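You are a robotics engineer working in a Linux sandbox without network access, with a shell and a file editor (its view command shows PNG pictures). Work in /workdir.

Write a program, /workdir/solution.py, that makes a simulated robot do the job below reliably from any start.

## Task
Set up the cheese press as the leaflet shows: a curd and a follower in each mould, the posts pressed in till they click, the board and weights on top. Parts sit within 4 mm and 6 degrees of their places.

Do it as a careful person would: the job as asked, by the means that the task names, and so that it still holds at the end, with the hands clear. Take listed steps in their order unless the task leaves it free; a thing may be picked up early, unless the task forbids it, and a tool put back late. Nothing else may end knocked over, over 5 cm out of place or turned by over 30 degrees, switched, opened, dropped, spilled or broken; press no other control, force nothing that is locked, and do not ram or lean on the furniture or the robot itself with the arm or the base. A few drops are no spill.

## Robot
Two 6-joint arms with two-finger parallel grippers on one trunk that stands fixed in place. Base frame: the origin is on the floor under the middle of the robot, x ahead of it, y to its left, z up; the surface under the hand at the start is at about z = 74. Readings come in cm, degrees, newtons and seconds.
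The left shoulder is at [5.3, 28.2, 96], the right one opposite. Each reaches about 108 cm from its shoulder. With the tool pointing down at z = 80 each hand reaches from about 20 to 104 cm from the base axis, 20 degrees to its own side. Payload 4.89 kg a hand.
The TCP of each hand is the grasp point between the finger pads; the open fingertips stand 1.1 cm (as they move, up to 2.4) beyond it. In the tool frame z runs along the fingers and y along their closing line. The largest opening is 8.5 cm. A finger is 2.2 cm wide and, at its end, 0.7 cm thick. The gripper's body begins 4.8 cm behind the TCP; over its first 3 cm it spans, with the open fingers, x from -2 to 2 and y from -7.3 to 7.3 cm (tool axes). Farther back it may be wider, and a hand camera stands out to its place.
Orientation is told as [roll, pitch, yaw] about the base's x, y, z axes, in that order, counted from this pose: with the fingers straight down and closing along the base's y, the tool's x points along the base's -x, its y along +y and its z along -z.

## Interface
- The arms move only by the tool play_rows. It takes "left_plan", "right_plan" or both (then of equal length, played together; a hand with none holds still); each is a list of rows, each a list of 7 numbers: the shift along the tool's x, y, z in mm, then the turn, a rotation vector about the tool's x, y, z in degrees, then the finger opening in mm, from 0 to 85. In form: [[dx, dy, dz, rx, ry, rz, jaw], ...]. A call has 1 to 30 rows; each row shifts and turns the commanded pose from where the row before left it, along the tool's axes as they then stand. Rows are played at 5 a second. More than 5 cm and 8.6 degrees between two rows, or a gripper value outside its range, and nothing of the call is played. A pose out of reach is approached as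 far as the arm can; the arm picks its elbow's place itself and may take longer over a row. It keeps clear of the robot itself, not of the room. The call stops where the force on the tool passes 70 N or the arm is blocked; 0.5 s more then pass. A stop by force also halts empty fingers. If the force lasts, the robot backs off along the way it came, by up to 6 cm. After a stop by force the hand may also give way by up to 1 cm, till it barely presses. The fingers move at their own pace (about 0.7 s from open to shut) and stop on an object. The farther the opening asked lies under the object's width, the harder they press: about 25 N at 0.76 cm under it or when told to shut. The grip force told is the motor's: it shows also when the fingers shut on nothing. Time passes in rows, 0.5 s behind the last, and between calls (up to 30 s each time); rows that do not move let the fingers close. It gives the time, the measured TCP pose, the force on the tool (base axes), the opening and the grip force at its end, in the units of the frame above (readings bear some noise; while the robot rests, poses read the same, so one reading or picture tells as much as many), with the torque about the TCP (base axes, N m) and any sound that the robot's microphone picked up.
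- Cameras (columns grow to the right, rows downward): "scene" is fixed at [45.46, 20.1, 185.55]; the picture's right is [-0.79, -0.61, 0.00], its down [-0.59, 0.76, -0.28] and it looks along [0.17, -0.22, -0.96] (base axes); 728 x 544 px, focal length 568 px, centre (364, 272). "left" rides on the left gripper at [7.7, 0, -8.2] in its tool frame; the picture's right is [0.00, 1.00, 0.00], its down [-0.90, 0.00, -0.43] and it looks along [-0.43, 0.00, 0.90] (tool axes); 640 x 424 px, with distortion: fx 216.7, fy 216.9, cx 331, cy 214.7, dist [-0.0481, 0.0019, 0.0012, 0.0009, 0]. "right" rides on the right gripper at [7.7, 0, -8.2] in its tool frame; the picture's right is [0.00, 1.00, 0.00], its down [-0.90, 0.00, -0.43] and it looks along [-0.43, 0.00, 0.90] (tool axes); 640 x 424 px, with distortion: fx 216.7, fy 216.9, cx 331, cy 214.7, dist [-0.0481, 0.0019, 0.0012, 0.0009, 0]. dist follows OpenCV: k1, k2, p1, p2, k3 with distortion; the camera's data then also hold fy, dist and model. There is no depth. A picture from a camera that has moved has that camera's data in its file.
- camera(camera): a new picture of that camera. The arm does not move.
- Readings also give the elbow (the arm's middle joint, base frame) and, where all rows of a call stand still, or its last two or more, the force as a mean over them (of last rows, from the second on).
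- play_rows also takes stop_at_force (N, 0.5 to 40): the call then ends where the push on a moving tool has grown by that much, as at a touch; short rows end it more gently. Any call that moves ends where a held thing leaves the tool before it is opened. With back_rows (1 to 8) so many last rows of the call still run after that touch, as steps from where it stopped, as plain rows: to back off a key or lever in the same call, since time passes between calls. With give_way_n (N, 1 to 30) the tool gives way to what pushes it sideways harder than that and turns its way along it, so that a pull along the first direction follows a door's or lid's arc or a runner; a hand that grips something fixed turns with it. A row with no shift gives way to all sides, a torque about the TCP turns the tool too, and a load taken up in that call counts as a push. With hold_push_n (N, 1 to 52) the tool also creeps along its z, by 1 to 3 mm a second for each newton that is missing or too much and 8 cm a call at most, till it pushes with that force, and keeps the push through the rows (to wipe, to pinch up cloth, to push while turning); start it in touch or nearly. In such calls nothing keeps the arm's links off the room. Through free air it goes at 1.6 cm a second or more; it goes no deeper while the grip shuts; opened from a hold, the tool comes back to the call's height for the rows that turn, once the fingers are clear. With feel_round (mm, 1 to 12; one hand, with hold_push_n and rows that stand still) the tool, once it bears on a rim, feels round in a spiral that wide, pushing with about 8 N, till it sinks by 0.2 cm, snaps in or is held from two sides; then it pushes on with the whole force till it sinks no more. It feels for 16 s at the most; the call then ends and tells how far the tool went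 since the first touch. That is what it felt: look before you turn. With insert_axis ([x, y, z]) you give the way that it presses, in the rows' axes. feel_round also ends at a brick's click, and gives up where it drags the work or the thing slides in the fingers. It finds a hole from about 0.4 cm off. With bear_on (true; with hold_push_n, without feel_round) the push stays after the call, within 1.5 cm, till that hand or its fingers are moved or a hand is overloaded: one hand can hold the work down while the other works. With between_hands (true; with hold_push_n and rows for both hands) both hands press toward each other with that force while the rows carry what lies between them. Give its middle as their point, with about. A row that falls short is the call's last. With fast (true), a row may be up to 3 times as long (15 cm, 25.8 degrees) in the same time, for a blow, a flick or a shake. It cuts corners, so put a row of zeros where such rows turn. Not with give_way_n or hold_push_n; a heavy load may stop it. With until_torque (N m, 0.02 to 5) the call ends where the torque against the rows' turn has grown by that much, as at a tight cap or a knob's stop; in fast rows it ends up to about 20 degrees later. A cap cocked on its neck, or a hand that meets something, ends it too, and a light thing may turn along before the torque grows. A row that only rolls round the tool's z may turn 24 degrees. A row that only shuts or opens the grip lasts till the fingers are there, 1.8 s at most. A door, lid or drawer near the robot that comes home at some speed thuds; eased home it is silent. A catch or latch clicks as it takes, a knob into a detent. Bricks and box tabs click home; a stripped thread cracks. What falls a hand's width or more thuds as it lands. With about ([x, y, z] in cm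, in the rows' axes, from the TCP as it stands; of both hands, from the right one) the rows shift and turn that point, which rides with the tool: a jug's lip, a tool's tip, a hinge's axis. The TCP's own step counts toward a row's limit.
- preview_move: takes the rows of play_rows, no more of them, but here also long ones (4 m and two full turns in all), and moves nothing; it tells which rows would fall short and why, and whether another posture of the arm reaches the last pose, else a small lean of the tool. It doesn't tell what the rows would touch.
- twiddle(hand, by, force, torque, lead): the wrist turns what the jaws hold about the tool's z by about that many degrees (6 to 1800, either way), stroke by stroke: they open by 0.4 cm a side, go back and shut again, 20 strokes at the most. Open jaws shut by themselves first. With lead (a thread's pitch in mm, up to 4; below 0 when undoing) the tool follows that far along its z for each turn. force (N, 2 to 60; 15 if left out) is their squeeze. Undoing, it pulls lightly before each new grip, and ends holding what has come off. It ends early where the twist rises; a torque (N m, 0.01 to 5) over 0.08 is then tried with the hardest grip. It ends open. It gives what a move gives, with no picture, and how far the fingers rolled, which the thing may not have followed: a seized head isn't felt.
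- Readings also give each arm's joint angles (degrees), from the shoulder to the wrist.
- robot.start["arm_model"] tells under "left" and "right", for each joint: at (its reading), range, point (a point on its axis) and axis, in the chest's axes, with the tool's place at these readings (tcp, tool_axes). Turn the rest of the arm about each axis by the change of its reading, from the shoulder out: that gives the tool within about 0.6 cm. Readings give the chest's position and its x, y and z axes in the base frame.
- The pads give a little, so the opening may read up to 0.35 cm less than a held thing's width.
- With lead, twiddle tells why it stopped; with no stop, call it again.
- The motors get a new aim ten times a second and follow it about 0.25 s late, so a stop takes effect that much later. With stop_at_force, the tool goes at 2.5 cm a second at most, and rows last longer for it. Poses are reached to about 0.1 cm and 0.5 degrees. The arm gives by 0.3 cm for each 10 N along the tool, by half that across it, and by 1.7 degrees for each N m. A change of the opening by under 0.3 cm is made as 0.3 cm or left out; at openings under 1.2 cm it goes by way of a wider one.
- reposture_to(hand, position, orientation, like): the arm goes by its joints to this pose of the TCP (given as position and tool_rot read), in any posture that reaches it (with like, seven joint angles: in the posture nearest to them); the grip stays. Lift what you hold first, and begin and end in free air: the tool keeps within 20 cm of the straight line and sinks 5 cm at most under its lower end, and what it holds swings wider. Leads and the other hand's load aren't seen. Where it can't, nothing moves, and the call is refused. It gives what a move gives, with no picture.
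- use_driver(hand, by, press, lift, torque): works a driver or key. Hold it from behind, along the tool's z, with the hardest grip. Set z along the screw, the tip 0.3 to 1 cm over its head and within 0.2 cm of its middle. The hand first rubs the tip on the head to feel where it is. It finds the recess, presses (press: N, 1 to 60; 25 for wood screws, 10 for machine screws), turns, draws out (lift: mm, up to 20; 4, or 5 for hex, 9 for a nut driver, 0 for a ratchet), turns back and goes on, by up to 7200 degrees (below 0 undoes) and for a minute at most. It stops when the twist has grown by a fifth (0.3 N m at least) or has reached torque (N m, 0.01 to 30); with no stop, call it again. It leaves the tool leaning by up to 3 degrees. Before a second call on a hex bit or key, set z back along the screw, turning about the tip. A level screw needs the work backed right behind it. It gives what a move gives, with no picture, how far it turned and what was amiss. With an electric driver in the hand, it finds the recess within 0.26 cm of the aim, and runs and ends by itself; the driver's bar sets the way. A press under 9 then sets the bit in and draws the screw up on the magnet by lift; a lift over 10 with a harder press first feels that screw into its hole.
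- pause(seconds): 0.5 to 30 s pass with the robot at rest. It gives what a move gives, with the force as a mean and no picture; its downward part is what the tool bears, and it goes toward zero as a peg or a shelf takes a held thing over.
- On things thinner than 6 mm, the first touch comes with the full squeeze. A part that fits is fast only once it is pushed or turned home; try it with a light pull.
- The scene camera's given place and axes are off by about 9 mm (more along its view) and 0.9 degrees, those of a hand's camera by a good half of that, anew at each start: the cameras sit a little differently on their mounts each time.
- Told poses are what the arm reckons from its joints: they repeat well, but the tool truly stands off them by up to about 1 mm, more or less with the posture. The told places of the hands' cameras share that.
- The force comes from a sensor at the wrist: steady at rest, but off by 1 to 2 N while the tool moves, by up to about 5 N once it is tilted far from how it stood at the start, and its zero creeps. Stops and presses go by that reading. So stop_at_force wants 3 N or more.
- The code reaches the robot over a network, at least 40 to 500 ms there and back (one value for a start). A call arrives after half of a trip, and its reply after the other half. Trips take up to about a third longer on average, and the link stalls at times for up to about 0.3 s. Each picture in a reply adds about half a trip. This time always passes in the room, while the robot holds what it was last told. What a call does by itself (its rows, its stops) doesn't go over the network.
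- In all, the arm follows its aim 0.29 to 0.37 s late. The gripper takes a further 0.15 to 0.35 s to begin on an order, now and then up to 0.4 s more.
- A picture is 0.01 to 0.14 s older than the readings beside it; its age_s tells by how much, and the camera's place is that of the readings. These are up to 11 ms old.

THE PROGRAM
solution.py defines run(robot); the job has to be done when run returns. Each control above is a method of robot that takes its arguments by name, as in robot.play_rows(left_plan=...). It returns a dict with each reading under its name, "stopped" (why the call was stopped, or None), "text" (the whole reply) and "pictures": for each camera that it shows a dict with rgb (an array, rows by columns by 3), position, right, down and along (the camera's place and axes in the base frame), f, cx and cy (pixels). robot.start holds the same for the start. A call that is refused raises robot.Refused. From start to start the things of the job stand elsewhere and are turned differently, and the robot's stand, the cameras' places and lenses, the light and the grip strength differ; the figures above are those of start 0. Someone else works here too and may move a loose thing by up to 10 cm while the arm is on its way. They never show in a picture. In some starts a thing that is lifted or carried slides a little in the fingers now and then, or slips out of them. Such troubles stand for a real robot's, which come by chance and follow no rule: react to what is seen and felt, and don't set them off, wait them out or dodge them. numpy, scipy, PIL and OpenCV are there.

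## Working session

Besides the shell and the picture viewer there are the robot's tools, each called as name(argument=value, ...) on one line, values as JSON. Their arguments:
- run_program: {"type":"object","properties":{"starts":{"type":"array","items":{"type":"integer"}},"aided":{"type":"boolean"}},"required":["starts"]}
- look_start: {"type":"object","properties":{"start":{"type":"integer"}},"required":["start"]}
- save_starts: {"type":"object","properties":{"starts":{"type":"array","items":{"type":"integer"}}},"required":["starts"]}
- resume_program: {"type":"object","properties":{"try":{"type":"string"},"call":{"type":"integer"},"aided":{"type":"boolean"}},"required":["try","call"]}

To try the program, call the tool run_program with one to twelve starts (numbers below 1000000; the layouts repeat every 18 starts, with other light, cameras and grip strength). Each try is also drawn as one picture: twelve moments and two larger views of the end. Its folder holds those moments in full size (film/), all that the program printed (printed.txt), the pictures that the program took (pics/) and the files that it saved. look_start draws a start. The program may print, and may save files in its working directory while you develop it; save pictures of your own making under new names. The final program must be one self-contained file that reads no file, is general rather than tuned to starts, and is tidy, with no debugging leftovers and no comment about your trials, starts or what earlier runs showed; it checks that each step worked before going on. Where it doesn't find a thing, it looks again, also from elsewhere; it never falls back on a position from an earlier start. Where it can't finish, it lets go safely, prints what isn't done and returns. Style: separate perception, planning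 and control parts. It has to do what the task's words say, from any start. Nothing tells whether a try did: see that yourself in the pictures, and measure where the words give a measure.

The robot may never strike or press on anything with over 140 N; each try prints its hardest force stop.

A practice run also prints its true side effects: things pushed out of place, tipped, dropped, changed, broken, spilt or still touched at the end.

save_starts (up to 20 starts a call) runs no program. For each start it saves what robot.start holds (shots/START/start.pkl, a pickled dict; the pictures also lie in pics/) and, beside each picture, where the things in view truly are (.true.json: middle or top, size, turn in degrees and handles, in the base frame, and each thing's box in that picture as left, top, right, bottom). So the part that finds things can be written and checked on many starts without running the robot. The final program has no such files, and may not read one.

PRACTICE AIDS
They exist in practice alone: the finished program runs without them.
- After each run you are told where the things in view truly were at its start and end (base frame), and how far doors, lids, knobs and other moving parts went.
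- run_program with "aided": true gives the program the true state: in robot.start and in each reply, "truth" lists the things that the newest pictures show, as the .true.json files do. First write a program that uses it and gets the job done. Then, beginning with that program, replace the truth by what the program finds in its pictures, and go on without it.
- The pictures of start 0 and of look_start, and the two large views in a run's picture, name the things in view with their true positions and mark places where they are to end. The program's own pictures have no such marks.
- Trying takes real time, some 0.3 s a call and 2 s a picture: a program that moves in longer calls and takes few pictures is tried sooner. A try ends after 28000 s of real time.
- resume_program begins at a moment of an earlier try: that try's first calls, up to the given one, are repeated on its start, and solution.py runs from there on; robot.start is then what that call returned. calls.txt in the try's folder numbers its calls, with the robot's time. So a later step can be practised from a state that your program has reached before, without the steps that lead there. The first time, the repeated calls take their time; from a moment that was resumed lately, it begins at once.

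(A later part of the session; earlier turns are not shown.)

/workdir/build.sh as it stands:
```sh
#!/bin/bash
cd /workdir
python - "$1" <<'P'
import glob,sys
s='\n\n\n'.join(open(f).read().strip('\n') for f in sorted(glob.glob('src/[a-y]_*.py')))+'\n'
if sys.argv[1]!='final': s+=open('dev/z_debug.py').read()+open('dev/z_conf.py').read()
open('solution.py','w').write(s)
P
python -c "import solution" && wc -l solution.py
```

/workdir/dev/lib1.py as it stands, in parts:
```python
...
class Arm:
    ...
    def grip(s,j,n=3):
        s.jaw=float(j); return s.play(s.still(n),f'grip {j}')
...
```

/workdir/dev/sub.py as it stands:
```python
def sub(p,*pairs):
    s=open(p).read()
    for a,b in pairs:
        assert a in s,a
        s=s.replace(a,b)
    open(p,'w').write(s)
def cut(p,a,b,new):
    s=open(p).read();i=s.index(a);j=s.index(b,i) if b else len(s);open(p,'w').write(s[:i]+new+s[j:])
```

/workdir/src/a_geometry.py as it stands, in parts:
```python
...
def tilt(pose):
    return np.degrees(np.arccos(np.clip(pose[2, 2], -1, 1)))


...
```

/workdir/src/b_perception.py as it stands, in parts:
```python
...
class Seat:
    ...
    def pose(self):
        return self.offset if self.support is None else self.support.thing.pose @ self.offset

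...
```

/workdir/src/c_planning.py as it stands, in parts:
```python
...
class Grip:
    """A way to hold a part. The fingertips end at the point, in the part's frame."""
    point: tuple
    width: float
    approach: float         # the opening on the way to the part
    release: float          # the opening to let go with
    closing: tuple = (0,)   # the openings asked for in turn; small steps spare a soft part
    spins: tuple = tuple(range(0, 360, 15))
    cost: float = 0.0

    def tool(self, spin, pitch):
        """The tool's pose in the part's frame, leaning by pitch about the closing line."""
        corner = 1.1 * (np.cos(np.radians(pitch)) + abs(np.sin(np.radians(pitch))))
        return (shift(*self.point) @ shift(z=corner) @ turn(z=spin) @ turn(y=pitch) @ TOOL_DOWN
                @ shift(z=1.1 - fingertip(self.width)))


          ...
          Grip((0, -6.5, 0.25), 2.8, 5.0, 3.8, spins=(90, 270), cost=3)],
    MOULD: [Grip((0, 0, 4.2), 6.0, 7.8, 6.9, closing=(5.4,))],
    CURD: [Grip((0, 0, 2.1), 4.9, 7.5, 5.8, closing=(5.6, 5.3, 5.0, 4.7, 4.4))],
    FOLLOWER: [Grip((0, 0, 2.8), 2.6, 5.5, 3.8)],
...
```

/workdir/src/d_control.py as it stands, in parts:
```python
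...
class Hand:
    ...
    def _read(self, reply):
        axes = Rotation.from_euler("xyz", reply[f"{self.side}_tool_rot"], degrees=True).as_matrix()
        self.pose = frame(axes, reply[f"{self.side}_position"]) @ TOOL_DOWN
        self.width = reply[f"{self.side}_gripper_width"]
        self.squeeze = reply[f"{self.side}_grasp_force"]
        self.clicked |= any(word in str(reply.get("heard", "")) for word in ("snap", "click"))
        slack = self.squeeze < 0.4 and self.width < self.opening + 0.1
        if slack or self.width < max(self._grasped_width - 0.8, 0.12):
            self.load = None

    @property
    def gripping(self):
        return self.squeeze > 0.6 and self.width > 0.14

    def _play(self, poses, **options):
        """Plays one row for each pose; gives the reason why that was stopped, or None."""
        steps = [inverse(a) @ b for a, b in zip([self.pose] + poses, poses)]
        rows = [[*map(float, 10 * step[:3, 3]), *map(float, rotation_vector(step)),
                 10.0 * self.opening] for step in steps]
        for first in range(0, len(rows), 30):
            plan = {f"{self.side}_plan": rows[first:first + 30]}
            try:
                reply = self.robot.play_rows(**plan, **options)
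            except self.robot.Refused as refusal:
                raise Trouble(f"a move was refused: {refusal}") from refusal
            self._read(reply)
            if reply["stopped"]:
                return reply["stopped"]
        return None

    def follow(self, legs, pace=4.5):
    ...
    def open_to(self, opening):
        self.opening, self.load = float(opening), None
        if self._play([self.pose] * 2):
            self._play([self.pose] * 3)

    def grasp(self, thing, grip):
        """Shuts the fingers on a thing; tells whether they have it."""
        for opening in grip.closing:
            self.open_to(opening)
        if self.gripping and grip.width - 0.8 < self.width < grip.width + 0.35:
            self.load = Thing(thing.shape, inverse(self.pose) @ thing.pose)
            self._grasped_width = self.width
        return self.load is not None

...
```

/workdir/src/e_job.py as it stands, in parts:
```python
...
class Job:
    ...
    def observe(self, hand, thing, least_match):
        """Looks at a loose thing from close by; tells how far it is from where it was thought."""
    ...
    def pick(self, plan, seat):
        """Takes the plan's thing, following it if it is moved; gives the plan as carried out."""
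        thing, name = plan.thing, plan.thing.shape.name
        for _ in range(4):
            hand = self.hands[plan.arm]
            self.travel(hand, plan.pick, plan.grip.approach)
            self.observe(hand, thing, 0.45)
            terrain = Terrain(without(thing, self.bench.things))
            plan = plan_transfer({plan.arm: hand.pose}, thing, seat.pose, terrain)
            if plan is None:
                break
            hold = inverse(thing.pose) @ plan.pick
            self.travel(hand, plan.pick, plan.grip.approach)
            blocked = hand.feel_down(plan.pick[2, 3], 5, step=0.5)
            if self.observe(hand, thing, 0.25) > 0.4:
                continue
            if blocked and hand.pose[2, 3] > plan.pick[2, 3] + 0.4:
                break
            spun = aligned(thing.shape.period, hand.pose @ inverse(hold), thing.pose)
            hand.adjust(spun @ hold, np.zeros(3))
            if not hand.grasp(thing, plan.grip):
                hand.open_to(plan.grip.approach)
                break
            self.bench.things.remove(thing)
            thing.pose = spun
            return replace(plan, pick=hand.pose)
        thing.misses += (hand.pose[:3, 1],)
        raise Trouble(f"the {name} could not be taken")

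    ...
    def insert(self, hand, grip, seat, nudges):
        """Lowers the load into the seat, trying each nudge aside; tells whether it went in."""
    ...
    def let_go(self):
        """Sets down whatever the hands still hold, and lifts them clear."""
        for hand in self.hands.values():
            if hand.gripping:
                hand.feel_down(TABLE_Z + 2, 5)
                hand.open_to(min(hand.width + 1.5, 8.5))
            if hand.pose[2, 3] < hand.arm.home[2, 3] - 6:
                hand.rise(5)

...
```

View /workdir/pics/a.png

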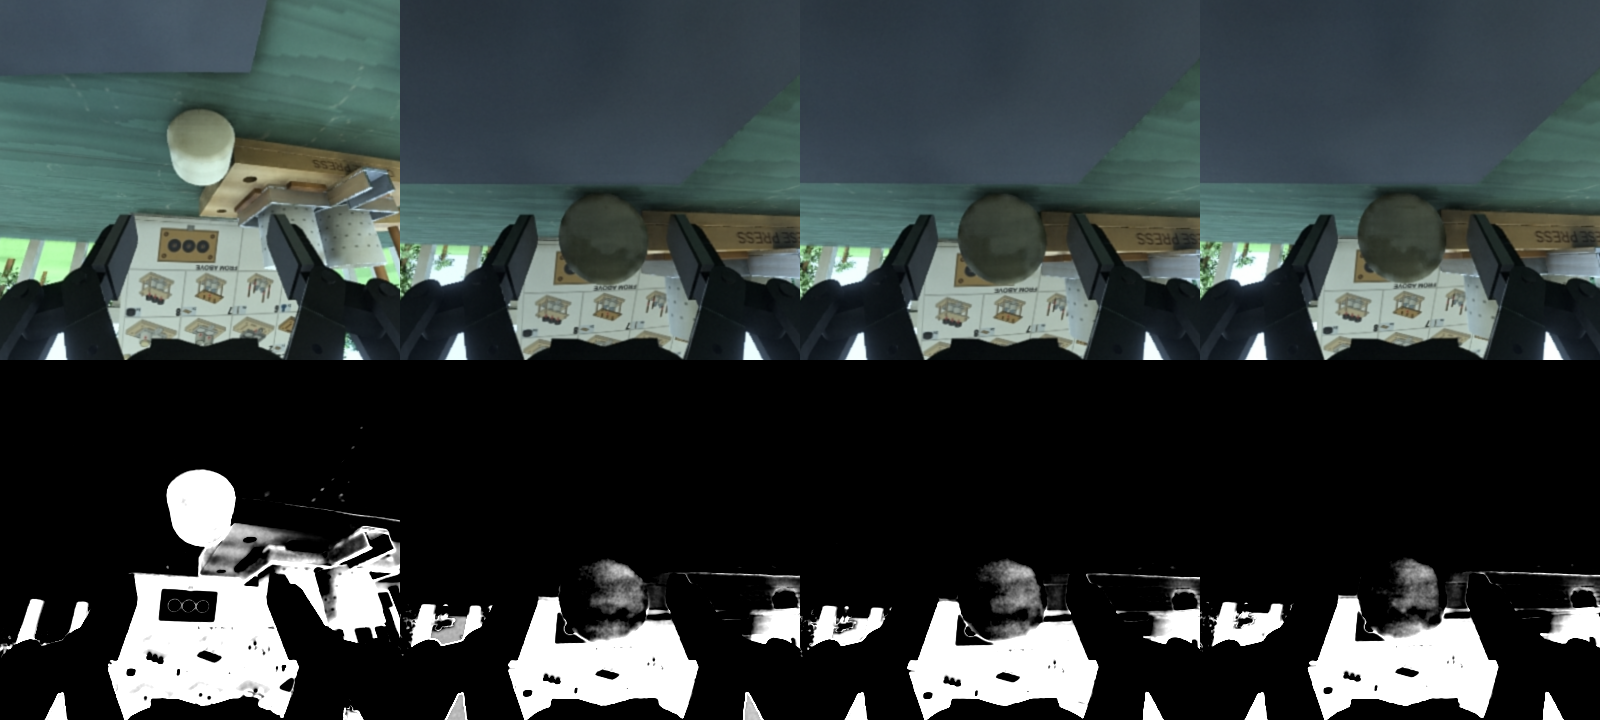

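```bash
cd /workdir && python - <<'E'
import sys;sys.path.insert(0,'dev')
from sub import *
sub('src/c_planning.py',
("    closing: tuple = (0,)   # the openings asked for in turn; small steps spare a soft part\n",
 "    closing: float = 0.0    # the opening asked for; one near the width spares a soft part\n"),
("closing=(5.4,))","closing=5.4)"),
("closing=(5.6, 5.3, 5.0, 4.7, 4.4))","closing=4.48)"))
sub('src/d_control.py',
("""        slack = self.squeeze < 0.4 and self.width < self.opening + 0.1
        if slack or self.width < max(self._grasped_width - 0.8, 0.12):
            self.load = None

    @property
    def gripping(self):
        return self.squeeze > 0.6 and self.width > 0.14
""",
'''
    def grips(self, force=0.45):
        """Whether the fingers press on something. A slight force is noisy, so it is averaged."""
        forces = [self.squeeze]
        while np.mean(forces) < force + 0.6 and len(forces) < 4:
            self._read(self.robot.pause(seconds=0.5))
            forces.append(self.squeeze)
        return np.mean(forces) > force and self.width > 0.14

    def _load_is_lost(self):
        return (self.width < max(self._grasped_width - 0.8, 0.12)
                or (self.width < self.opening + 0.1 and not self.grips()))
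'''),
("""            self._read(reply)
            if reply["stopped"]:
""","""            self._read(reply)
            if self.load is not None and self._load_is_lost():
                self.load = None
            if reply["stopped"]:
"""),
("""        for opening in grip.closing:
            self.open_to(opening)
        if self.gripping and grip""","""        self.open_to(grip.closing)
        self._play([self.pose] * 2)
        if self.grips(0.95) and grip"""))
sub('src/e_job.py',
("            if hand.gripping:\n","            if hand.grips():\n"),
("""            if self.observe(hand, thing, 0.25) > 0.4:
""","""            shaded = thing.shape is CURD and tilt(thing.pose) > 45      # by the leaning hand
            if not shaded and self.observe(hand, thing, 0.25) > 0.4:
"""),
("""            if not hand.grasp(thing, plan.grip):
                hand.open_to(plan.grip.approach)
                break
            self.bench.things.remove(thing)
            thing.pose = spun
            return replace(plan, pick=hand.pose)
        thing.misses += (hand.pose[:3, 1],)
""","""            if hand.grasp(thing, plan.grip):
                self.bench.things.remove(thing)
                thing.pose = spun
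                return replace(plan, pick=hand.pose)
            hand.open_to(plan.grip.approach)
            if thing.shape is not CURD:
                break
            thing.misses += (hand.pose[:3, 1],)     # it has yielded here; try another side at once
        thing.misses += (hand.pose[:3, 1],)
"""))
E
grep -n "def grips\|grips(" src/*.py; grep -n "0.06 \*" src/b_perception.py; sed -n 1,150p src/c_planning.py
```

```text
src/c_planning.py:222:def grips(shape, goal):
src/c_planning.py:269:        for arm, grip, pitch in product(tools, grips(shape, goal), {lean, -lean}):
src/c_planning.py:308:    ways = product(arms, grips(thing.shape, thing.pose), leans, (1, -1))
src/d_control.py:56:    def grips(self, force=0.45):
src/d_control.py:66:                or (self.width < self.opening + 0.1 and not self.grips()))
src/d_control.py:151:        if self.grips(0.95) and grip.width - 0.8 < self.width < grip.width + 0.35:
src/e_job.py:345:            if hand.grips():
765:    return replace(CURD, solids=[CURD.corners - 0.06 * np.outer(CURD.corners @ across, across)])
# =============================================================================
# Planning
# =============================================================================

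class Arm:
    """What one arm can reach, and where its links then are."""

    def __init__(self, start, side):
        model = start["arm_model"][side]
        chest = frame(np.array(start["chest axes"]).T, start["chest position"])
        joints, tcp = apply(chest, model["point"]), apply(chest, model["tcp"])
        across = chest[:3, :3] @ model["axis"][1]
        self.side = side
        self.shoulder = joints[0]
        self.upper = norm(np.cross(joints[3] - joints[1], across))
        self.fore = norm(np.cross(joints[4] - joints[3], across))
        self.offset = abs((joints[5] - joints[0]) @ across) * -np.sign(self.shoulder[1])
        tool_axis = (tcp - joints[6]) / norm(tcp - joints[6])
        self.knuckle = norm(np.cross(joints[5] - tcp, tool_axis))
        self.tool_length = (tcp - joints[5]) @ tool_axis
        self.home = shift(32, 1.5 * self.shoulder[1], TABLE_Z + 32) @ TOOL_DOWN

    def bearing(self, point):
        way = point - self.shoulder
        return np.degrees(np.arctan2(way[1], way[0])
                          - np.arcsin(np.clip(self.offset / norm(way[:2]), -1, 1)))

    def _wrist(self, tool):
        hand = tool[:3, 3] - self.tool_length * tool[:3, 2]
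        across = turn(z=self.bearing(hand))[:3, 1]
        knuckle = np.cross(tool[:3, 2], across)
        knuckle /= norm(knuckle) + 1e-9
        inner = hand - self.knuckle * knuckle
        return hand, inner, inner - self.offset * across, knuckle, across

    def strain(self, tool):
        """Zero for an easy pose, growing towards the arm's limits, infinite beyond them."""
        _, _, wrist, knuckle, across = self._wrist(tool)
        span = norm(wrist - self.shoulder)
        slack = self.upper + self.fore - span
        roll = np.degrees(np.arccos(np.clip(-tool[:3, 0] @ knuckle, -1, 1)))
        if slack < 0.7 or span < 22 or roll > 168 or abs(tool[:3, 2] @ across) > 0.85:
            return np.inf
        return 2 * ramp(slack, 3, 0.7) + ramp(roll, 150, 168) + roll / 400

    def undersides(self, tool):
        """Points on the lower side of the wrist and the forearm."""
        hand, inner, wrist, _, across = self._wrist(tool)
        back = (self.shoulder - wrist) / norm(self.shoulder - wrist)
        centres = [hand, inner, (inner + wrist) / 2, wrist, wrist + 8 * back, wrist + 16 * back]
        return (np.array(centres)[:, None] + LINK_BALL).reshape(-1, 3)

    def yaw(self, tool):
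        """The tool's turn about the upright, counted the way the wrist can follow."""
        bearing = self.bearing(tool[:3, 3] - self.tool_length * tool[:3, 2])
        return bearing + wrap(heading(swing(tool[:3, 2], -UP) @ tool) - bearing)


LINK_BALL = np.vstack([circle(6, -1, count=12), circle(4.2, -4.8, count=8), [[0, 0, -6]]])


def tool_pose(position, yaw, axis=-UP):
    return shift(*position) @ swing(-UP, axis / norm(axis)) @ turn(z=yaw) @ TOOL_DOWN


@lru_cache(maxsize=None)
def shape_points(shape):
    return surface_points(shape.solids, 1.5)


@lru_cache(maxsize=None)
def hand_points(width):
    """Points on the fingers, and on the rest of the hand, in the tool frame."""
    solids = gripper_solids(width)
    return surface_points(solids[:2], 0.6), surface_points(solids[2:] + [CAMERA_BODY], 1.4)


class Terrain:
    """The height of everything on the table, as maps with ever wider margins.

    doubt is how far the things may stand from where they are thought to be.
    """
    CELL, LOW, SIZE = 0.2, np.array([10.0, -100.0]), (1000, 700)
    MARGINS = (0.2, 0.6, 1.4, 2.4)

    def __init__(self, things, doubt=0.0):
        height = np.full(self.SIZE, TABLE_Z, np.float32)
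        for thing in things:
            for solid, faces in zip(thing.shape.solids, thing.shape.faces):
                cells = (apply(thing.pose, solid)[:, :2] - self.LOW) / self.CELL
                mask = cv2.fillConvexPoly(np.zeros(self.SIZE, np.uint8),
                                          cv2.convexHull((cells * 8).astype(np.int32)), 1, shift=3)
                planes = faces @ inverse(thing.pose)
                planes = planes[planes[:, 2] > 0.2]
                spots = np.c_[columns, rows] * self.CELL + self.LOW
                top = (-(spots @ planes[:, :2].T + planes[:, 3]) / planes[:, 2]).min(axis=1)
                height[rows, columns] = np.maximum(height[rows, columns], top)
        height = cv2.dilate(height, np.ones((2 * round(doubt / self.CELL) + 1,) * 2))
        sizes = [2 * round(margin / self.CELL) + 1 for margin in self.MARGINS]
        self.maps = [cv2.dilate(height, cv2.getStructuringElement(cv2.MORPH_ELLIPSE, (n, n)))
                     for n in sizes]

    def overlap(self, points, margin):
        """How far points must rise to be clear of everything, with the margin of that rank."""
        cells = np.rint((points[:, :2] - self.LOW) / self.CELL).astype(int)
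        cells = np.clip(cells, 0, np.array(self.SIZE[::-1]) - 1)
        return (self.maps[margin][cells[:, 1], cells[:, 0]] - points[:, 2]).max()


def pose_cost(arm, terrain, tool, width):
    """How awkward it is to come down to this pose from above; infinite if it can't be done."""
    cost = arm.strain(tool) + arm.strain(shift(z=4) @ tool)
    if cost == np.inf or tool[2, 2] > -0.45 or terrain.overlap(arm.undersides(tool), 3) > -1:
        return np.inf
    fingers, body = (apply(tool, points) for points in hand_points(width))
    for margin, penalty in enumerate((np.inf, 3.0, 1.0)):
        if (terrain.overlap(fingers, margin) > -0.1
                or terrain.overlap(body, margin + 1) > -0.3 * (margin + 1)):
            return cost + penalty
    return cost


HEADROOM = 2.5
LOWEST_FLIGHT = TABLE_Z + 7.5       # clears any loose part, wherever it may have been moved


def lift_needed(arm, terrain, tool, points):
    """How far a pose must be raised to move about freely with these points of the tool frame."""
    points = np.vstack([apply(tool, points), arm.undersides(tool)])
    return max(0.0, terrain.overlap(points, 3) + HEADROOM, LOWEST_FLIGHT - points[:, 2].min())


def plan_path(arm, terrain, start, goal, width, load=None):
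    """Up from one pose and across to above another, over all that stands between.

    load is a Thing with its pose in the tool frame. Gives two lists of poses, or None.
    """
    points = [*hand_points(width), hand_points(0.0)[0]]
    if load is not None:
        points.append(apply(load.pose, shape_points(load.shape)))
    points = np.vstack(points)
    way, yaws = goal[:3, 3] - start[:3, 3], (arm.yaw(start), arm.yaw(goal))
    aside = np.cross(UP, way) / (norm(way[:2]) + 1e-9)
    for bend in (0, 6, -6, 12, -12, 20, -20):
        count = 3 + int(max(norm(way) + 2 * abs(bend), abs(yaws[1] - yaws[0]) / 4,
                            20 * norm(goal[:3, 2] - start[:3, 2])) / 1.5)
        shares = np.linspace(0, 1, count)
        poses = [tool_pose(start[:3, 3] + s * way + bend * np.sin(np.pi * s) * aside,
                           yaws[0] + s * (yaws[1] - yaws[0]),
```

```bash
cd /workdir && sed -i 's/def grips(self, force/def is_gripping(self, force/; s/self\.grips(/self.is_gripping(/g' src/d_control.py && sed -i 's/hand\.grips()/hand.is_gripping()/' src/e_job.py && python - <<'E'
import sys;sys.path.insert(0,'dev')
from sub import *
sub('src/d_control.py',
("""        self.open_to(grip.closing)
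""","""        self.open_to(max(grip.closing - 0.04 * min(len(thing.misses), 5), 0))
"""),
('''"""Shuts the fingers on a thing; tells whether they have it."""''','''"""Shuts the fingers on a thing, a bit farther after each miss; tells if they have it."""'''))
E
./build.sh; awk 'length>100{print FILENAME": "FNR}' src/*.py
```

```text
2263 solution.py
```

run_program(starts=[214,369,327,400,401,402,403,404,405,406,410,411], aided=true)

```text
start 214: the program ran to its end; ended at 828 s after 410 calls; force stops 0; side effects: none; picture: runs/036_start214/film.png
truly, at the start (base frame, cm): cheese press base middle [75.0, 4.4, 75.8], turned -92.0 degrees; drip pan middle [86.0, -19.7, 75.0], turned 0.0 degrees; cheese mould middle [63.6, -39.8, 77.3], turned 13.0 degrees; curd round middle [60.2, 7.3, 76.0], turned -169.0 degrees; follower middle [75.6, -46.3, 76.9], turned 83.0 degrees; cheese mould middle [62.2, -30.6, 77.3], turned -79.0 degrees; curd round middle [81.3, -32.1, 76.0], turned 69.0 degrees; follower middle [72.4, -14.2, 76.9], turned -30.0 degrees; pressing board middle [74.0, 31.9, 76.4], turned -92.0 degrees; iron weight middle [63.9, 50.8, 75.3], turned -83.0 degrees; iron weight middle [60.6, 39.2, 75.3], turned -27.0 degrees; iron weight middle [60.2, 18.4, 75.3], turned 58.0 degrees; press post middle [87.4, 35.8, 83.1], turned -91.0 degrees; press post middle [87.3, 30.8, 83.1], turned -91.0 degrees; press post middle [87.2, 25.8, 83.1], turned -91.0 degrees; press post middle [87.1, 20.8, 83.1], turned -91.0 degrees
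truly, at the end (base frame, cm): cheese press base middle [75.0, 4.4, 75.8], turned -92.0 degrees; drip pan middle [72.7, 4.5, 78.0], turned -91.0 degrees; cheese mould middle [75.1, 8.1, 80.7], turned 68.0 degrees; follower middle [74.9, 0.5, 84.7], turned 81.0 degrees; cheese mould middle [74.9, 0.5, 80.7], turned -49.0 degrees; follower middle [75.1, 8.2, 84.7], turned -20.0 degrees; pressing board middle [74.9, 4.5, 90.0], turned -92.0 degrees; iron weight middle [74.8, -1.5, 90.3], turned -82.0 degrees; iron weight middle [75.1, 10.6, 90.3], turned -117.0 degrees; iron weight middle [74.8, 4.5, 90.3], turned 57.0 degrees; press post middle [79.2, -5.5, 83.6], turned -71.0 degrees; press post middle [70.2, -5.3, 83.6], turned -90.0 degrees; press post middle [70.7, 14.3, 83.6], turned -167.0 degrees; press post middle [79.7, 14.1, 83.6], turned -46.0 degrees
[410] The cheese press is set up.
calls 411 pics 103 cpu 43 snaps 4

start 369: the program ran to its end; ended at 1147 s after 496 calls; force stops 0; side effects: none; picture: runs/036_start369/film.png
truly, at the start (base frame, cm): cheese press base middle [72.7, -0.4, 75.8], turned -110.0 degrees; drip pan middle [73.5, -26.9, 75.0], turned 170.0 degrees; cheese mould middle [56.6, 8.4, 77.3], turned -92.0 degrees; curd round middle [47.5, -38.1, 76.0], turned -144.0 degrees; follower middle [60.5, -19.8, 76.9], turned -5.0 degrees; cheese mould middle [53.1, -51.6, 77.3], turned 87.0 degrees; curd round middle [49.8, -22.6, 76.8], turned -139.0 degrees; follower middle [63.1, -39.4, 76.9], turned -81.0 degrees; pressing board middle [63.5, 27.0, 76.4], turned -90.0 degrees; iron weight middle [84.7, 37.7, 75.3], turned -114.0 degrees; iron weight middle [54.5, 44.3, 75.3], turned 163.0 degrees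; iron weight middle [50.9, 17.0, 75.3], turned 57.0 degrees; press post middle [75.8, 35.7, 83.1], turned -90.0 degrees; press post middle [75.8, 30.7, 83.1], turned -90.0 degrees; press post middle [75.7, 25.7, 83.1], turned -90.0 degrees; press post middle [75.7, 20.7, 83.1], turned -90.0 degrees
truly, at the end (base frame, cm): cheese press base middle [79.0, 1.8, 75.8], turned -110.0 degrees; drip pan middle [76.8, 2.5, 78.0], turned -110.0 degrees; cheese mould middle [80.3, 5.4, 80.7], turned -93.0 degrees; cheese mould middle [77.7, -1.8, 80.7], turned 122.0 degrees; follower middle [77.7, -1.8, 84.7], turned -68.0 degrees; pressing board middle [79.0, 1.8, 90.0], turned -110.0 degrees; iron weight middle [76.8, -3.9, 90.3], turned -89.0 degrees; iron weight middle [81.0, 7.5, 90.3], turned -141.0 degrees; iron weight middle [78.9, 1.8, 90.3], turned 51.0 degrees; press post middle [79.9, -9.0, 83.6], turned -80.0 degrees; press post middle [71.4, -5.9, 83.6], turned -95.0 degrees; press post middle [78.1, 12.5, 83.6], turned -154.0 degrees; press post middle [86.5, 9.5, 83.6], turned -49.0 degrees
[31] Trouble: the views of the base do not agree.
[496] The cheese press is set up.
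calls 497 pics 131 cpu 62 snaps 4

start 327: the program ran to its end; ended at 712 s after 416 calls; force stops 0; side effects: none; picture: runs/036_start327/film.png
truly, at the start (base frame, cm): cheese press base middle [69.1, -4.5, 75.8], turned -90.0 degrees; drip pan middle [81.7, -42.0, 75.0], turned 85.0 degrees; cheese mould middle [78.2, -25.1, 77.3], turned -92.0 degrees; curd round middle [67.9, -52.8, 76.0], turned 148.0 degrees; follower middle [55.1, -52.1, 76.9], turned -111.0 degrees; cheese mould middle [67.5, -23.9, 77.3], turned -51.0 degrees; curd round middle [48.7, -33.7, 76.4], turned -41.0 degrees; follower middle [49.6, -41.8, 76.9], turned 105.0 degrees; pressing board middle [63.5, 22.0, 76.4], turned -90.0 degrees; iron weight middle [52.1, 4.7, 75.3], turned 120.0 degrees; iron weight middle [54.8, 39.0, 75.3], turned 78.0 degrees; iron weight middle [49.4, -7.8, 75.3], turned 59.0 degrees; press post middle [75.2, 28.8, 83.1], turned -75.0 degrees; press post middle [76.4, 24.0, 83.1], turned -75.0 degrees; press post middle [77.7, 19.2, 83.1], turned -75.0 degrees; press post middle [79.0, 14.3, 83.1], turned -75.0 degrees
truly, at the end (base frame, cm): cheese press base middle [69.1, -4.6, 75.8], turned -90.0 degrees; drip pan middle [66.9, -4.6, 78.0], turned -90.0 degrees; cheese mould middle [69.2, -0.7, 80.7], turned -48.0 degrees; follower middle [69.2, -0.8, 84.7], turned -111.0 degrees; cheese mould middle [69.1, -8.4, 80.7], turned -54.0 degrees; follower middle [69.1, -8.5, 84.7], turned 103.0 degrees; pressing board middle [69.1, -4.5, 90.0], turned -90.0 degrees; iron weight middle [69.0, -4.5, 90.3], turned 106.0 degrees; iron weight middle [69.1, -10.6, 90.3], turned 76.0 degrees; iron weight middle [69.1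, 1.5, 90.3], turned 13.0 degrees; press post middle [73.6, -14.4, 83.6], turned -85.0 degrees; press post middle [73.6, 5.2, 83.6], turned -54.0 degrees; press post middle [64.6, 5.3, 83.6], turned -77.0 degrees; press post middle [64.6, -14.3, 83.6], turned -62.0 degrees
[35] Trouble: a drip pan has left its place.
[416] The cheese press is set up.
calls 417 pics 108 cpu 43 snaps 4

start 400: the program ran to its end; ended at 707 s after 388 calls; force stops 0; side effects: none; picture: runs/036_start400/film.png
truly, at the start (base frame, cm): cheese press base middle [65.3, 2.2, 75.8], turned -176.0 degrees; drip pan middle [89.1, -36.4, 75.0], turned 4.0 degrees; cheese mould middle [87.9, -1.4, 77.3], turned 97.0 degrees; curd round middle [76.8, -13.8, 76.0], turned 25.0 degrees; follower middle [67.9, -35.8, 76.9], turned -172.0 degrees; cheese mould middle [77.0, -50.1, 77.3], turned -169.0 degrees; curd round middle [70.1, -24.4, 76.0], turned 178.0 degrees; follower middle [57.7, -37.0, 76.9], turned -27.0 degrees; pressing board middle [68.5, 27.0, 76.4], turned -90.0 degrees; iron weight middle [56.3, 38.6, 75.3], turned -109.0 degrees; iron weight middle [53.7, 20.7, 75.3], turned -136.0 degrees; iron weight middle [83.3, 8.4, 75.3], turned 85.0 degrees; press post middle [80.7, 32.6, 83.1], turned -75.0 degrees; press post middle [82.0, 27.8, 83.1], turned -75.0 degrees; press post middle [83.3, 22.9, 83.1], turned -75.0 degrees; press post middle [84.6, 18.1, 83.1], turned -75.0 degrees
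truly, at the end (base frame, cm): cheese press base middle [65.3, 2.2, 75.8], turned -176.0 degrees; drip pan middle [65.1, 4.6, 78.0], turned -176.0 degrees; cheese mould middle [61.4, 2.1, 80.7], turned 105.0 degrees; follower middle [69.0, 2.6, 84.7], turned -169.0 degrees; cheese mould middle [69.1, 2.6, 80.7], turned -167.0 degrees; follower middle [61.3, 2.1, 84.7], turned -24.0 degrees; pressing board middle [65.3, 2.3, 90.0], turned -176.0 degrees; iron weight middle [71.2, 2.7, 90.3], turned -104.0 degrees; iron weight middle [65.2, 2.3, 90.3], turned -132.0 degrees; iron weight middle [59.2, 1.9, 90.3], turned -119.0 degrees; press post middle [55.2, 6.1, 83.6], turned -86.0 degrees; press post middle [55.8, -2.9, 83.6], turned -57.0 degrees; press post middle [74.8, 7.4, 83.6], turned -56.0 degrees; press post middle [75.4, -1.6, 83.6], turned -56.0 degrees
[388] The cheese press is set up.
calls 389 pics 94 cpu 38 snaps 4

start 401: the program ran to its end; ended at 947 s after 476 calls; force stops 0; side effects: none; picture: runs/036_start401/film.png
truly, at the start (base frame, cm): cheese press base middle [73.3, 7.5, 75.8], turned 171.0 degrees; drip pan middle [94.4, -28.6, 75.0], turned 38.0 degrees; cheese mould middle [54.4, 3.9, 77.3], turned -56.0 degrees; curd round middle [51.1, -12.1, 76.5], turned -10.0 degrees; follower middle [81.6, -11.6, 76.9], turned 55.0 degrees; cheese mould middle [67.4, -26.7, 77.3], turned 66.0 degrees; curd round middle [67.9, -9.6, 76.0], turned -39.0 degrees; follower middle [68.1, -50.0, 76.9], turned 65.0 degrees; pressing board middle [68.9, 34.7, 76.4], turned -93.0 degrees; iron weight middle [93.5, 40.1, 75.3], turned -163.0 degrees; iron weight middle [52.7, 14.2, 75.3], turned -26.0 degrees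; iron weight middle [57.0, 25.4, 75.3], turned 92.0 degrees; press post middle [81.4, 43.8, 83.1], turned -92.0 degrees; press post middle [81.2, 38.8, 83.1], turned -92.0 degrees; press post middle [81.1, 33.8, 83.1], turned -92.0 degrees; press post middle [80.9, 28.9, 83.1], turned -92.0 degrees
truly, at the end (base frame, cm): cheese press base middle [73.3, 7.5, 75.8], turned 171.0 degrees; drip pan middle [73.7, 9.7, 78.0], turned 171.0 degrees; cheese mould middle [77.1, 6.9, 80.7], turned -50.0 degrees; follower middle [77.1, 7.0, 84.7], turned 62.0 degrees; cheese mould middle [69.5, 8.2, 80.7], turned 89.0 degrees; follower middle [69.5, 8.1, 84.7], turned 69.0 degrees; pressing board middle [73.4, 7.5, 90.0], turned -9.0 degrees; iron weight middle [67.4, 8.4, 90.3], turned -172.0 degrees; iron weight middle [73.3, 7.4, 90.3], turned -21.0 degrees; iron weight middle [79.4, 6.5, 90.3], turned 84.0 degrees; press post middle [62.9, 4.6, 83.6], turned -99.0 degrees; press post middle [64.4, 13.5, 83.6], turned -57.0 degrees; press post middle [82.3, 1.4, 83.6], turned -54.0 degrees; press post middle [83.7, 10.3, 83.6], turned -54.0 degrees
[476] The cheese press is set up.
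calls 477 pics 125 cpu 55 snaps 4

start 402: the program ran to its end; ended at 919 s after 428 calls; force stops 0; side effects: none; picture: runs/036_start402/film.png
truly, at the start (base frame, cm): cheese press base middle [81.2, 3.9, 75.8], turned -96.0 degrees; drip pan middle [98.6, -21.2, 75.0], turned -82.0 degrees; cheese mould middle [95.4, -5.2, 77.3], turned 92.0 degrees; curd round middle [68.0, -28.2, 76.0], turned 165.0 degrees; follower middle [81.2, -39.4, 76.9], turned 165.0 degrees; cheese mould middle [85.6, -24.7, 77.3], turned 65.0 degrees; curd round middle [71.8, -36.7, 76.0], turned 84.0 degrees; follower middle [90.9, -36.7, 76.9], turned -175.0 degrees; pressing board middle [79.6, 41.4, 76.4], turned -90.0 degrees; iron weight middle [65.2, 28.2, 75.3], turned -4.0 degrees; iron weight middle [64.9, 0.2, 75.3], turned -21.0 degrees; iron weight middle [66.0, 18.9, 75.3], turned 151.0 degrees; press post middle [93.2, 42.9, 83.1], turned -86.0 degrees; press post middle [93.5, 37.9, 83.1], turned -86.0 degrees; press post middle [93.9, 32.9, 83.1], turned -86.0 degrees; press post middle [94.2, 28.0, 83.1], turned -86.0 degrees
truly, at the end (base frame, cm): cheese press base middle [81.1, 3.9, 75.8], turned -96.0 degrees; drip pan middle [78.8, 4.1, 78.0], turned -96.0 degrees; cheese mould middle [80.8, 0.1, 80.7], turned 128.0 degrees; follower middle [80.8, 0.0, 84.7], turned 174.0 degrees; cheese mould middle [81.4, 7.7, 80.7], turned 94.0 degrees; follower middle [81.4, 7.7, 84.7], turned -170.0 degrees; pressing board middle [81.1, 3.8, 90.0], turned -96.0 degrees; iron weight middle [81.8, 9.8, 90.3], turned -55.0 degrees; iron weight middle [80.5, -2.3, 90.3], turned 36.0 degrees; iron weight middle [81.1, 3.8, 90.3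], turned 116.0 degrees; press post middle [86.6, 13.2, 83.6], turned -81.0 degrees; press post middle [75.6, -5.4, 83.6], turned -93.0 degrees; press post middle [77.7, 14.1, 83.6], turned -145.0 degrees; press post middle [84.6, -6.3, 83.6], turned -161.0 degrees
[110] Trouble: the curd has slipped out of the fingers.
[428] The cheese press is set up.
calls 429 pics 105 cpu 57 snaps 4

start 403: the program ran to its end; ended at 734 s after 396 calls; force stops 0; side effects: none; picture: runs/036_start403/film.png
truly, at the start (base frame, cm): cheese press base middle [64.4, -0.1, 75.8], turned 174.0 degrees; drip pan middle [72.5, -27.8, 75.0], turned -76.0 degrees; cheese mould middle [56.5, -20.0, 77.3], turned -22.0 degrees; curd round middle [44.2, -27.4, 76.8], turned 95.0 degrees; follower middle [50.6, -44.6, 76.9], turned -108.0 degrees; cheese mould middle [67.1, -43.6, 77.3], turned -18.0 degrees; curd round middle [44.4, -9.4, 76.0], turned -142.0 degrees; follower middle [58.8, -30.1, 76.9], turned -172.0 degrees; pressing board middle [63.5, 22.0, 76.4], turned -87.0 degrees; iron weight middle [44.4, 45.9, 75.3], turned -99.0 degrees; iron weight middle [44.0, 36.4, 75.3], turned 94.0 degrees; iron weight middle [46.7, 21.2, 75.3], turned 132.0 degrees; press post middle [76.0, 30.0, 83.1], turned -91.0 degrees; press post middle [76.0, 25.0, 83.1], turned -91.0 degrees; press post middle [75.9, 20.0, 83.1], turned -91.0 degrees; press post middle [75.8, 15.0, 83.1], turned -91.0 degrees
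truly, at the end (base frame, cm): cheese press base middle [57.4, -0.4, 75.8], turned 174.0 degrees; drip pan middle [57.7, 1.9, 78.0], turned 174.0 degrees; cheese mould middle [61.2, -0.7, 80.7], turned -17.0 degrees; follower middle [53.7, 0.1, 84.7], turned -99.0 degrees; cheese mould middle [53.6, 0.0, 80.7], turned -10.0 degrees; follower middle [61.3, -0.7, 84.7], turned -163.0 degrees; pressing board middle [57.5, -0.4, 90.0], turned -6.0 degrees; iron weight middle [51.4, 0.2, 90.3], turned -105.0 degrees; iron weight middle [63.5, -1.0, 90.3], turned 85.0 degrees; iron weight middle [57.4, -0.4, 90.3], turned 127.0 degrees; press post middle [47.2, -3.9, 83.6], turned -95.0 degrees; press post middle [48.1, 5.0, 83.6], turned -64.0 degrees; press post middle [66.7, -5.8, 83.6], turned -65.0 degrees; press post middle [67.6, 3.1, 83.6], turned -50.0 degrees
[13] Trouble: the views of the base do not agree.
[396] The cheese press is set up.
calls 397 pics 99 cpu 44 snaps 4

start 404: the program ran to its end; ended at 932 s after 456 calls; force stops 0; side effects: none; picture: runs/036_start404/film.png
truly, at the start (base frame, cm): cheese press base middle [68.8, -6.2, 75.8], turned 69.0 degrees; drip pan middle [86.1, -32.3, 75.0], turned -77.0 degrees; cheese mould middle [67.8, -26.3, 77.3], turned -65.0 degrees; curd round middle [49.3, -19.7, 76.8], turned 42.0 degrees; follower middle [59.2, -45.0, 76.9], turned 4.0 degrees; cheese mould middle [69.9, -37.9, 77.3], turned -124.0 degrees; curd round middle [64.1, -54.9, 76.0], turned -137.0 degrees; follower middle [51.3, -40.3, 76.9], turned -88.0 degrees; pressing board middle [60.9, 24.8, 76.4], turned -90.0 degrees; iron weight middle [49.3, 14.3, 75.3], turned -110.0 degrees; iron weight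 middle [61.8, 46.4, 75.3], turned 28.0 degrees; iron weight middle [52.0, -8.9, 75.3], turned 139.0 degrees; press post middle [80.0, 32.1, 83.1], turned -108.0 degrees; press post middle [78.4, 27.3, 83.1], turned -108.0 degrees; press post middle [76.9, 22.6, 83.1], turned -108.0 degrees; press post middle [75.3, 17.8, 83.1], turned -108.0 degrees
truly, at the end (base frame, cm): cheese press base middle [68.8, -6.2, 75.8], turned 69.0 degrees; drip pan middle [70.9, -7.1, 78.0], turned 69.0 degrees; cheese mould middle [70.2, -2.7, 80.7], turned -57.0 degrees; follower middle [67.4, -10.0, 84.7], turned 16.0 degrees; cheese mould middle [67.4, -9.9, 80.7], turned -101.0 degrees; pressing board middle [68.7, -6.3, 90.0], turned -111.0 degrees; iron weight middle [66.5, -12.0, 90.3], turned -86.0 degrees; iron weight middle [70.8, -0.7, 90.3], turned 82.0 degrees; iron weight middle [68.7, -6.3, 90.3], turned 148.0 degrees; press post middle [76.5, 1.3, 83.6], turned 175.0 degrees; press post middle [69.5, -17.0, 83.6], turned 160.0 degrees; press post middle [61.1, -13.8, 83.6], turned -126.0 degrees; press post middle [68.1, 4.5, 83.6], turned 175.0 degrees
[40] Trouble: a move was stopped in row 9 (right hand): the held thing left the tool; the
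[340] Trouble: a move was stopped in row 10 (left hand): the held thing left the tool; the
[456] The cheese press is set up.
calls 457 pics 114 cpu 45 snaps 4

start 405: the program ran to its end; ended at 702 s after 386 calls; force stops 0; side effects: none; picture: runs/036_start405/film.png
truly, at the start (base frame, cm): cheese press base middle [72.7, -0.4, 75.8], turned -110.0 degrees; drip pan middle [73.5, -26.9, 75.0], turned 170.0 degrees; cheese mould middle [56.6, 8.4, 77.3], turned -92.0 degrees; curd round middle [47.5, -38.1, 76.0], turned -144.0 degrees; follower middle [60.5, -19.8, 76.9], turned -5.0 degrees; cheese mould middle [53.1, -51.6, 77.3], turned 87.0 degrees; curd round middle [49.8, -22.6, 76.8], turned -139.0 degrees; follower middle [63.1, -39.4, 76.9], turned -81.0 degrees; pressing board middle [63.5, 27.0, 76.4], turned -90.0 degrees; iron weight middle [84.7, 37.7, 75.3], turned -114.0 degrees; iron weight middle [54.5, 44.3, 75.3], turned 163.0 degrees; iron weight middle [50.9, 17.0, 75.3], turned 57.0 degrees; press post middle [75.8, 35.7, 83.1], turned -90.0 degrees; press post middle [75.8, 30.7, 83.1], turned -90.0 degrees; press post middle [75.7, 25.7, 83.1], turned -90.0 degrees; press post middle [75.7, 20.7, 83.1], turned -90.0 degrees
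truly, at the end (base frame, cm): cheese press base middle [72.7, -0.4, 75.8], turned -110.0 degrees; drip pan middle [70.5, 0.4, 78.0], turned -110.0 degrees; cheese mould middle [73.9, 3.2, 80.7], turned -96.0 degrees; cheese mould middle [71.4, -4.1, 80.7], turned 126.0 degrees; follower middle [71.4, -4.1, 84.7], turned -71.0 degrees; pressing board middle [72.7, -0.4, 90.0], turned -110.0 degrees; iron weight middle [70.7, -6.1, 90.3], turned -90.0 degrees; iron weight middle [74.8, 5.3, 90.3], turned -144.0 degrees; iron weight middle [72.7, -0.4, 90.3], turned 50.0 degrees; press post middle [80.3, 7.3, 83.6], turned -35.0 degrees; press post middle [73.5, -11.1, 83.6], turned -50.0 degrees; press post middle [71.9, 10.4, 83.6], turned -35.0 degrees; press post middle [65.1, -8.0, 83.6], turned -95.0 degrees
[386] The cheese press is set up.
calls 387 pics 95 cpu 38 snaps 4

start 406: the program ran to its end; ended at 1039 s after 542 calls; force stops 0; side effects: none; picture: runs/036_start406/film.png
truly, at the start (base frame, cm): cheese press base middle [81.0, -0.4, 75.8], turned 90.0 degrees; drip pan middle [80.7, -27.2, 75.0], turned 169.0 degrees; cheese mould middle [57.4, -45.0, 77.3], turned -80.0 degrees; curd round middle [58.8, -1.6, 76.0], turned 64.0 degrees; follower middle [56.0, -34.0, 76.9], turned 85.0 degrees; cheese mould middle [81.0, -44.0, 77.3], turned 20.0 degrees; curd round middle [64.6, -26.1, 76.6], turned 155.0 degrees; follower middle [67.0, -44.2, 76.9], turned -97.0 degrees; pressing board middle [77.9, 32.2, 76.4], turned 97.0 degrees; iron weight middle [60.5, 42.2, 75.3], turned 159.0 degrees; iron weight middle [61.9, 7.6, 75.3], turned 171.0 degrees; iron weight middle [58.7, 29.0, 75.3], turned -163.0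 degrees; press post middle [91.1, 36.8, 83.1], turned -91.0 degrees; press post middle [91.1, 31.8, 83.1], turned -91.0 degrees; press post middle [91.0, 26.8, 83.1], turned -91.0 degrees; press post middle [90.9, 21.8, 83.1], turned -91.0 degrees
truly, at the end (base frame, cm): cheese press base middle [81.0, -0.4, 75.8], turned 90.0 degrees; drip pan middle [83.3, -0.3, 78.0], turned 90.0 degrees; cheese mould middle [81.0, 3.5, 80.7], turned -49.0 degrees; follower middle [81.0, -4.2, 84.7], turned 98.0 degrees; cheese mould middle [81.0, -4.2, 80.7], turned 50.0 degrees; follower middle [81.0, 3.5, 84.7], turned -84.0 degrees; pressing board middle [81.0, -0.4, 90.0], turned 90.0 degrees; iron weight middle [81.0, 5.7, 90.3], turned 47.0 degrees; iron weight middle [81.0, -0.3, 90.3], turned -178.0 degrees; iron weight middle [81.0, -6.4, 90.3], turned -121.0 degrees; press post middle [85.5, -10.2, 83.6], turned -88.0 degrees; press post middle [76.5, 9.4, 83.6], turned -104.0 degrees; press post middle [85.5, 9.4, 83.6], turned -27.0 degrees; press post middle [76.5, -10.2, 83.6], turned -103.0 degrees
[136] Trouble: a move was stopped in row 9 (right hand): the held thing left the tool; the
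[354] Trouble: a move was stopped in row 11 (left hand): the held thing left the tool; the
[407] Trouble: a move was stopped in row 5 (left hand): the held thing left the tool; the 
[444] Trouble: a move was stopped in row 14 (left hand): the held thing left the tool; the
[542] The cheese press is set up.
calls 543 pics 143 cpu 64 snaps 4

start 410: the program ran to its end; ended at 898 s after 478 calls; force stops 0; side effects: none; picture: runs/036_start410/film.png
truly, at the start (base frame, cm): cheese press base middle [90.9, -11.4, 75.8], turned -83.0 degrees; drip pan middle [103.2, -49.1, 75.0], turned 80.0 degrees; cheese mould middle [76.7, -8.0, 77.3], turned 107.0 degrees; curd round middle [79.4, -44.0, 76.0], turned -103.0 degrees; follower middle [91.5, -31.1, 76.9], turned 56.0 degrees; cheese mould middle [67.2, -50.2, 77.3], turned -103.0 degrees; curd round middle [68.6, -30.1, 76.8], turned 96.0 degrees; follower middle [89.8, -56.2, 76.9], turned 86.0 degrees; pressing board middle [78.2, 17.2, 76.4], turned -95.0 degrees; iron weight middle [65.4, 6.9, 75.3], turned 71.0 degrees; iron weight middle [64.0, -2.0, 75.3], turned -23.0 degrees; iron weight middle [66.6, -13.7, 75.3], turned -35.0 degrees; press post middle [90.5, 26.1, 83.1], turned -86.0 degrees; press post middle [90.9, 21.1, 83.1], turned -86.0 degrees; press post middle [91.2, 16.1, 83.1], turned -86.0 degrees; press post middle [91.6, 11.1, 83.1], turned -86.0 degrees
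truly, at the end (base frame, cm): cheese press base middle [90.9, -11.5, 75.8], turned -83.0 degrees; drip pan middle [88.7, -11.8, 78.0], turned -83.0 degrees; cheese mould middle [90.5, -7.6, 80.7], turned -37.0 degrees; follower middle [90.5, -7.7, 84.7], turned 95.0 degrees; pressing board middle [91.0, -11.5, 90.0], turned -83.0 degrees; iron weight middle [91.7, -17.5, 90.3], turned 7.0 degrees; iron weight middle [90.1, -5.5, 90.3], turned 2.0 degrees; iron weight middle [90.9, -11.5, 90.3], turned 7.0 degrees; press post middle [94.2, -1.2, 83.6], turned -72.0 degrees; press post middle [87.6, -21.7, 83.6], turned -81.0 degrees; press post middle [85.2, -2.3, 83.6], turned -95.0 degrees; press post middle [96.6, -20.6, 83.6], turned -97.0 degrees
[58] Trouble: the drip pan is not where it was seen.
[378] Trouble: a move was stopped in row 13 (right hand): the held thing left the tool; th
[478] The cheese press is set up.
calls 479 pics 120 cpu 60 snaps 4

start 411: the program ran to its end; ended at 777 s after 384 calls; force stops 0; side effects: none; picture: runs/036_start411/film.png
truly, at the start (base frame, cm): cheese press base middle [83.6, 4.1, 75.8], turned 3.0 degrees; drip pan middle [84.8, -26.6, 75.0], turned 177.0 degrees; cheese mould middle [67.5, -42.2, 77.3], turned 10.0 degrees; curd round middle [67.1, -9.9, 76.8], turned -140.0 degrees; follower middle [83.5, -39.2, 76.9], turned -120.0 degrees; cheese mould middle [98.7, -11.1, 77.3], turned -35.0 degrees; curd round middle [67.1, -33.6, 76.0], turned -67.0 degrees; follower middle [83.0, -8.9, 76.9], turned -143.0 degrees; pressing board middle [78.2, 27.7, 76.4], turned -94.0 degrees; iron weight middle [63.7, -0.5, 75.3], turned -134.0 degrees; iron weight middle [95.8,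 46.5, 75.3], turned 8.0 degrees; iron weight middle [59.4, 9.0, 75.3], turned 142.0 degrees; press post middle [93.3, 31.3, 83.1], turned -95.0 degrees; press post middle [92.8, 26.4, 83.1], turned -95.0 degrees; press post middle [92.4, 21.4, 83.1], turned -95.0 degrees; press post middle [91.9, 16.4, 83.1], turned -95.0 degrees
truly, at the end (base frame, cm): cheese press base middle [83.7, 4.2, 75.8], turned 4.0 degrees; drip pan middle [83.7, 1.9, 78.0], turned 3.0 degrees; cheese mould middle [87.3, 4.4, 80.7], turned 16.0 degrees; follower middle [87.3, 4.4, 84.7], turned -116.0 degrees; cheese mould middle [79.7, 3.9, 80.7], turned -33.0 degrees; follower middle [79.7, 3.8, 84.7], turned -156.0 degrees; pressing board middle [83.6, 4.1, 90.0], turned -177.0 degrees; iron weight middle [83.6, 4.2, 90.3], turned -129.0 degrees; iron weight middle [89.7, 4.5, 90.3], turned 13.0 degrees; iron weight middle [77.6, 3.8, 90.3], turned 164.0 degrees; press post middle [93.8, 0.3, 83.6], turned -56.0 degrees; press post middle [93.2, 9.3, 83.6], turned -43.0 degrees; press post middle [74.2, -0.9, 83.6], turned -73.0 degrees; press post middle [73.6, 8.1, 83.6], turned -102.0 degrees
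[384] The cheese press is set up.
calls 385 pics 93 cpu 42 snaps 4
```

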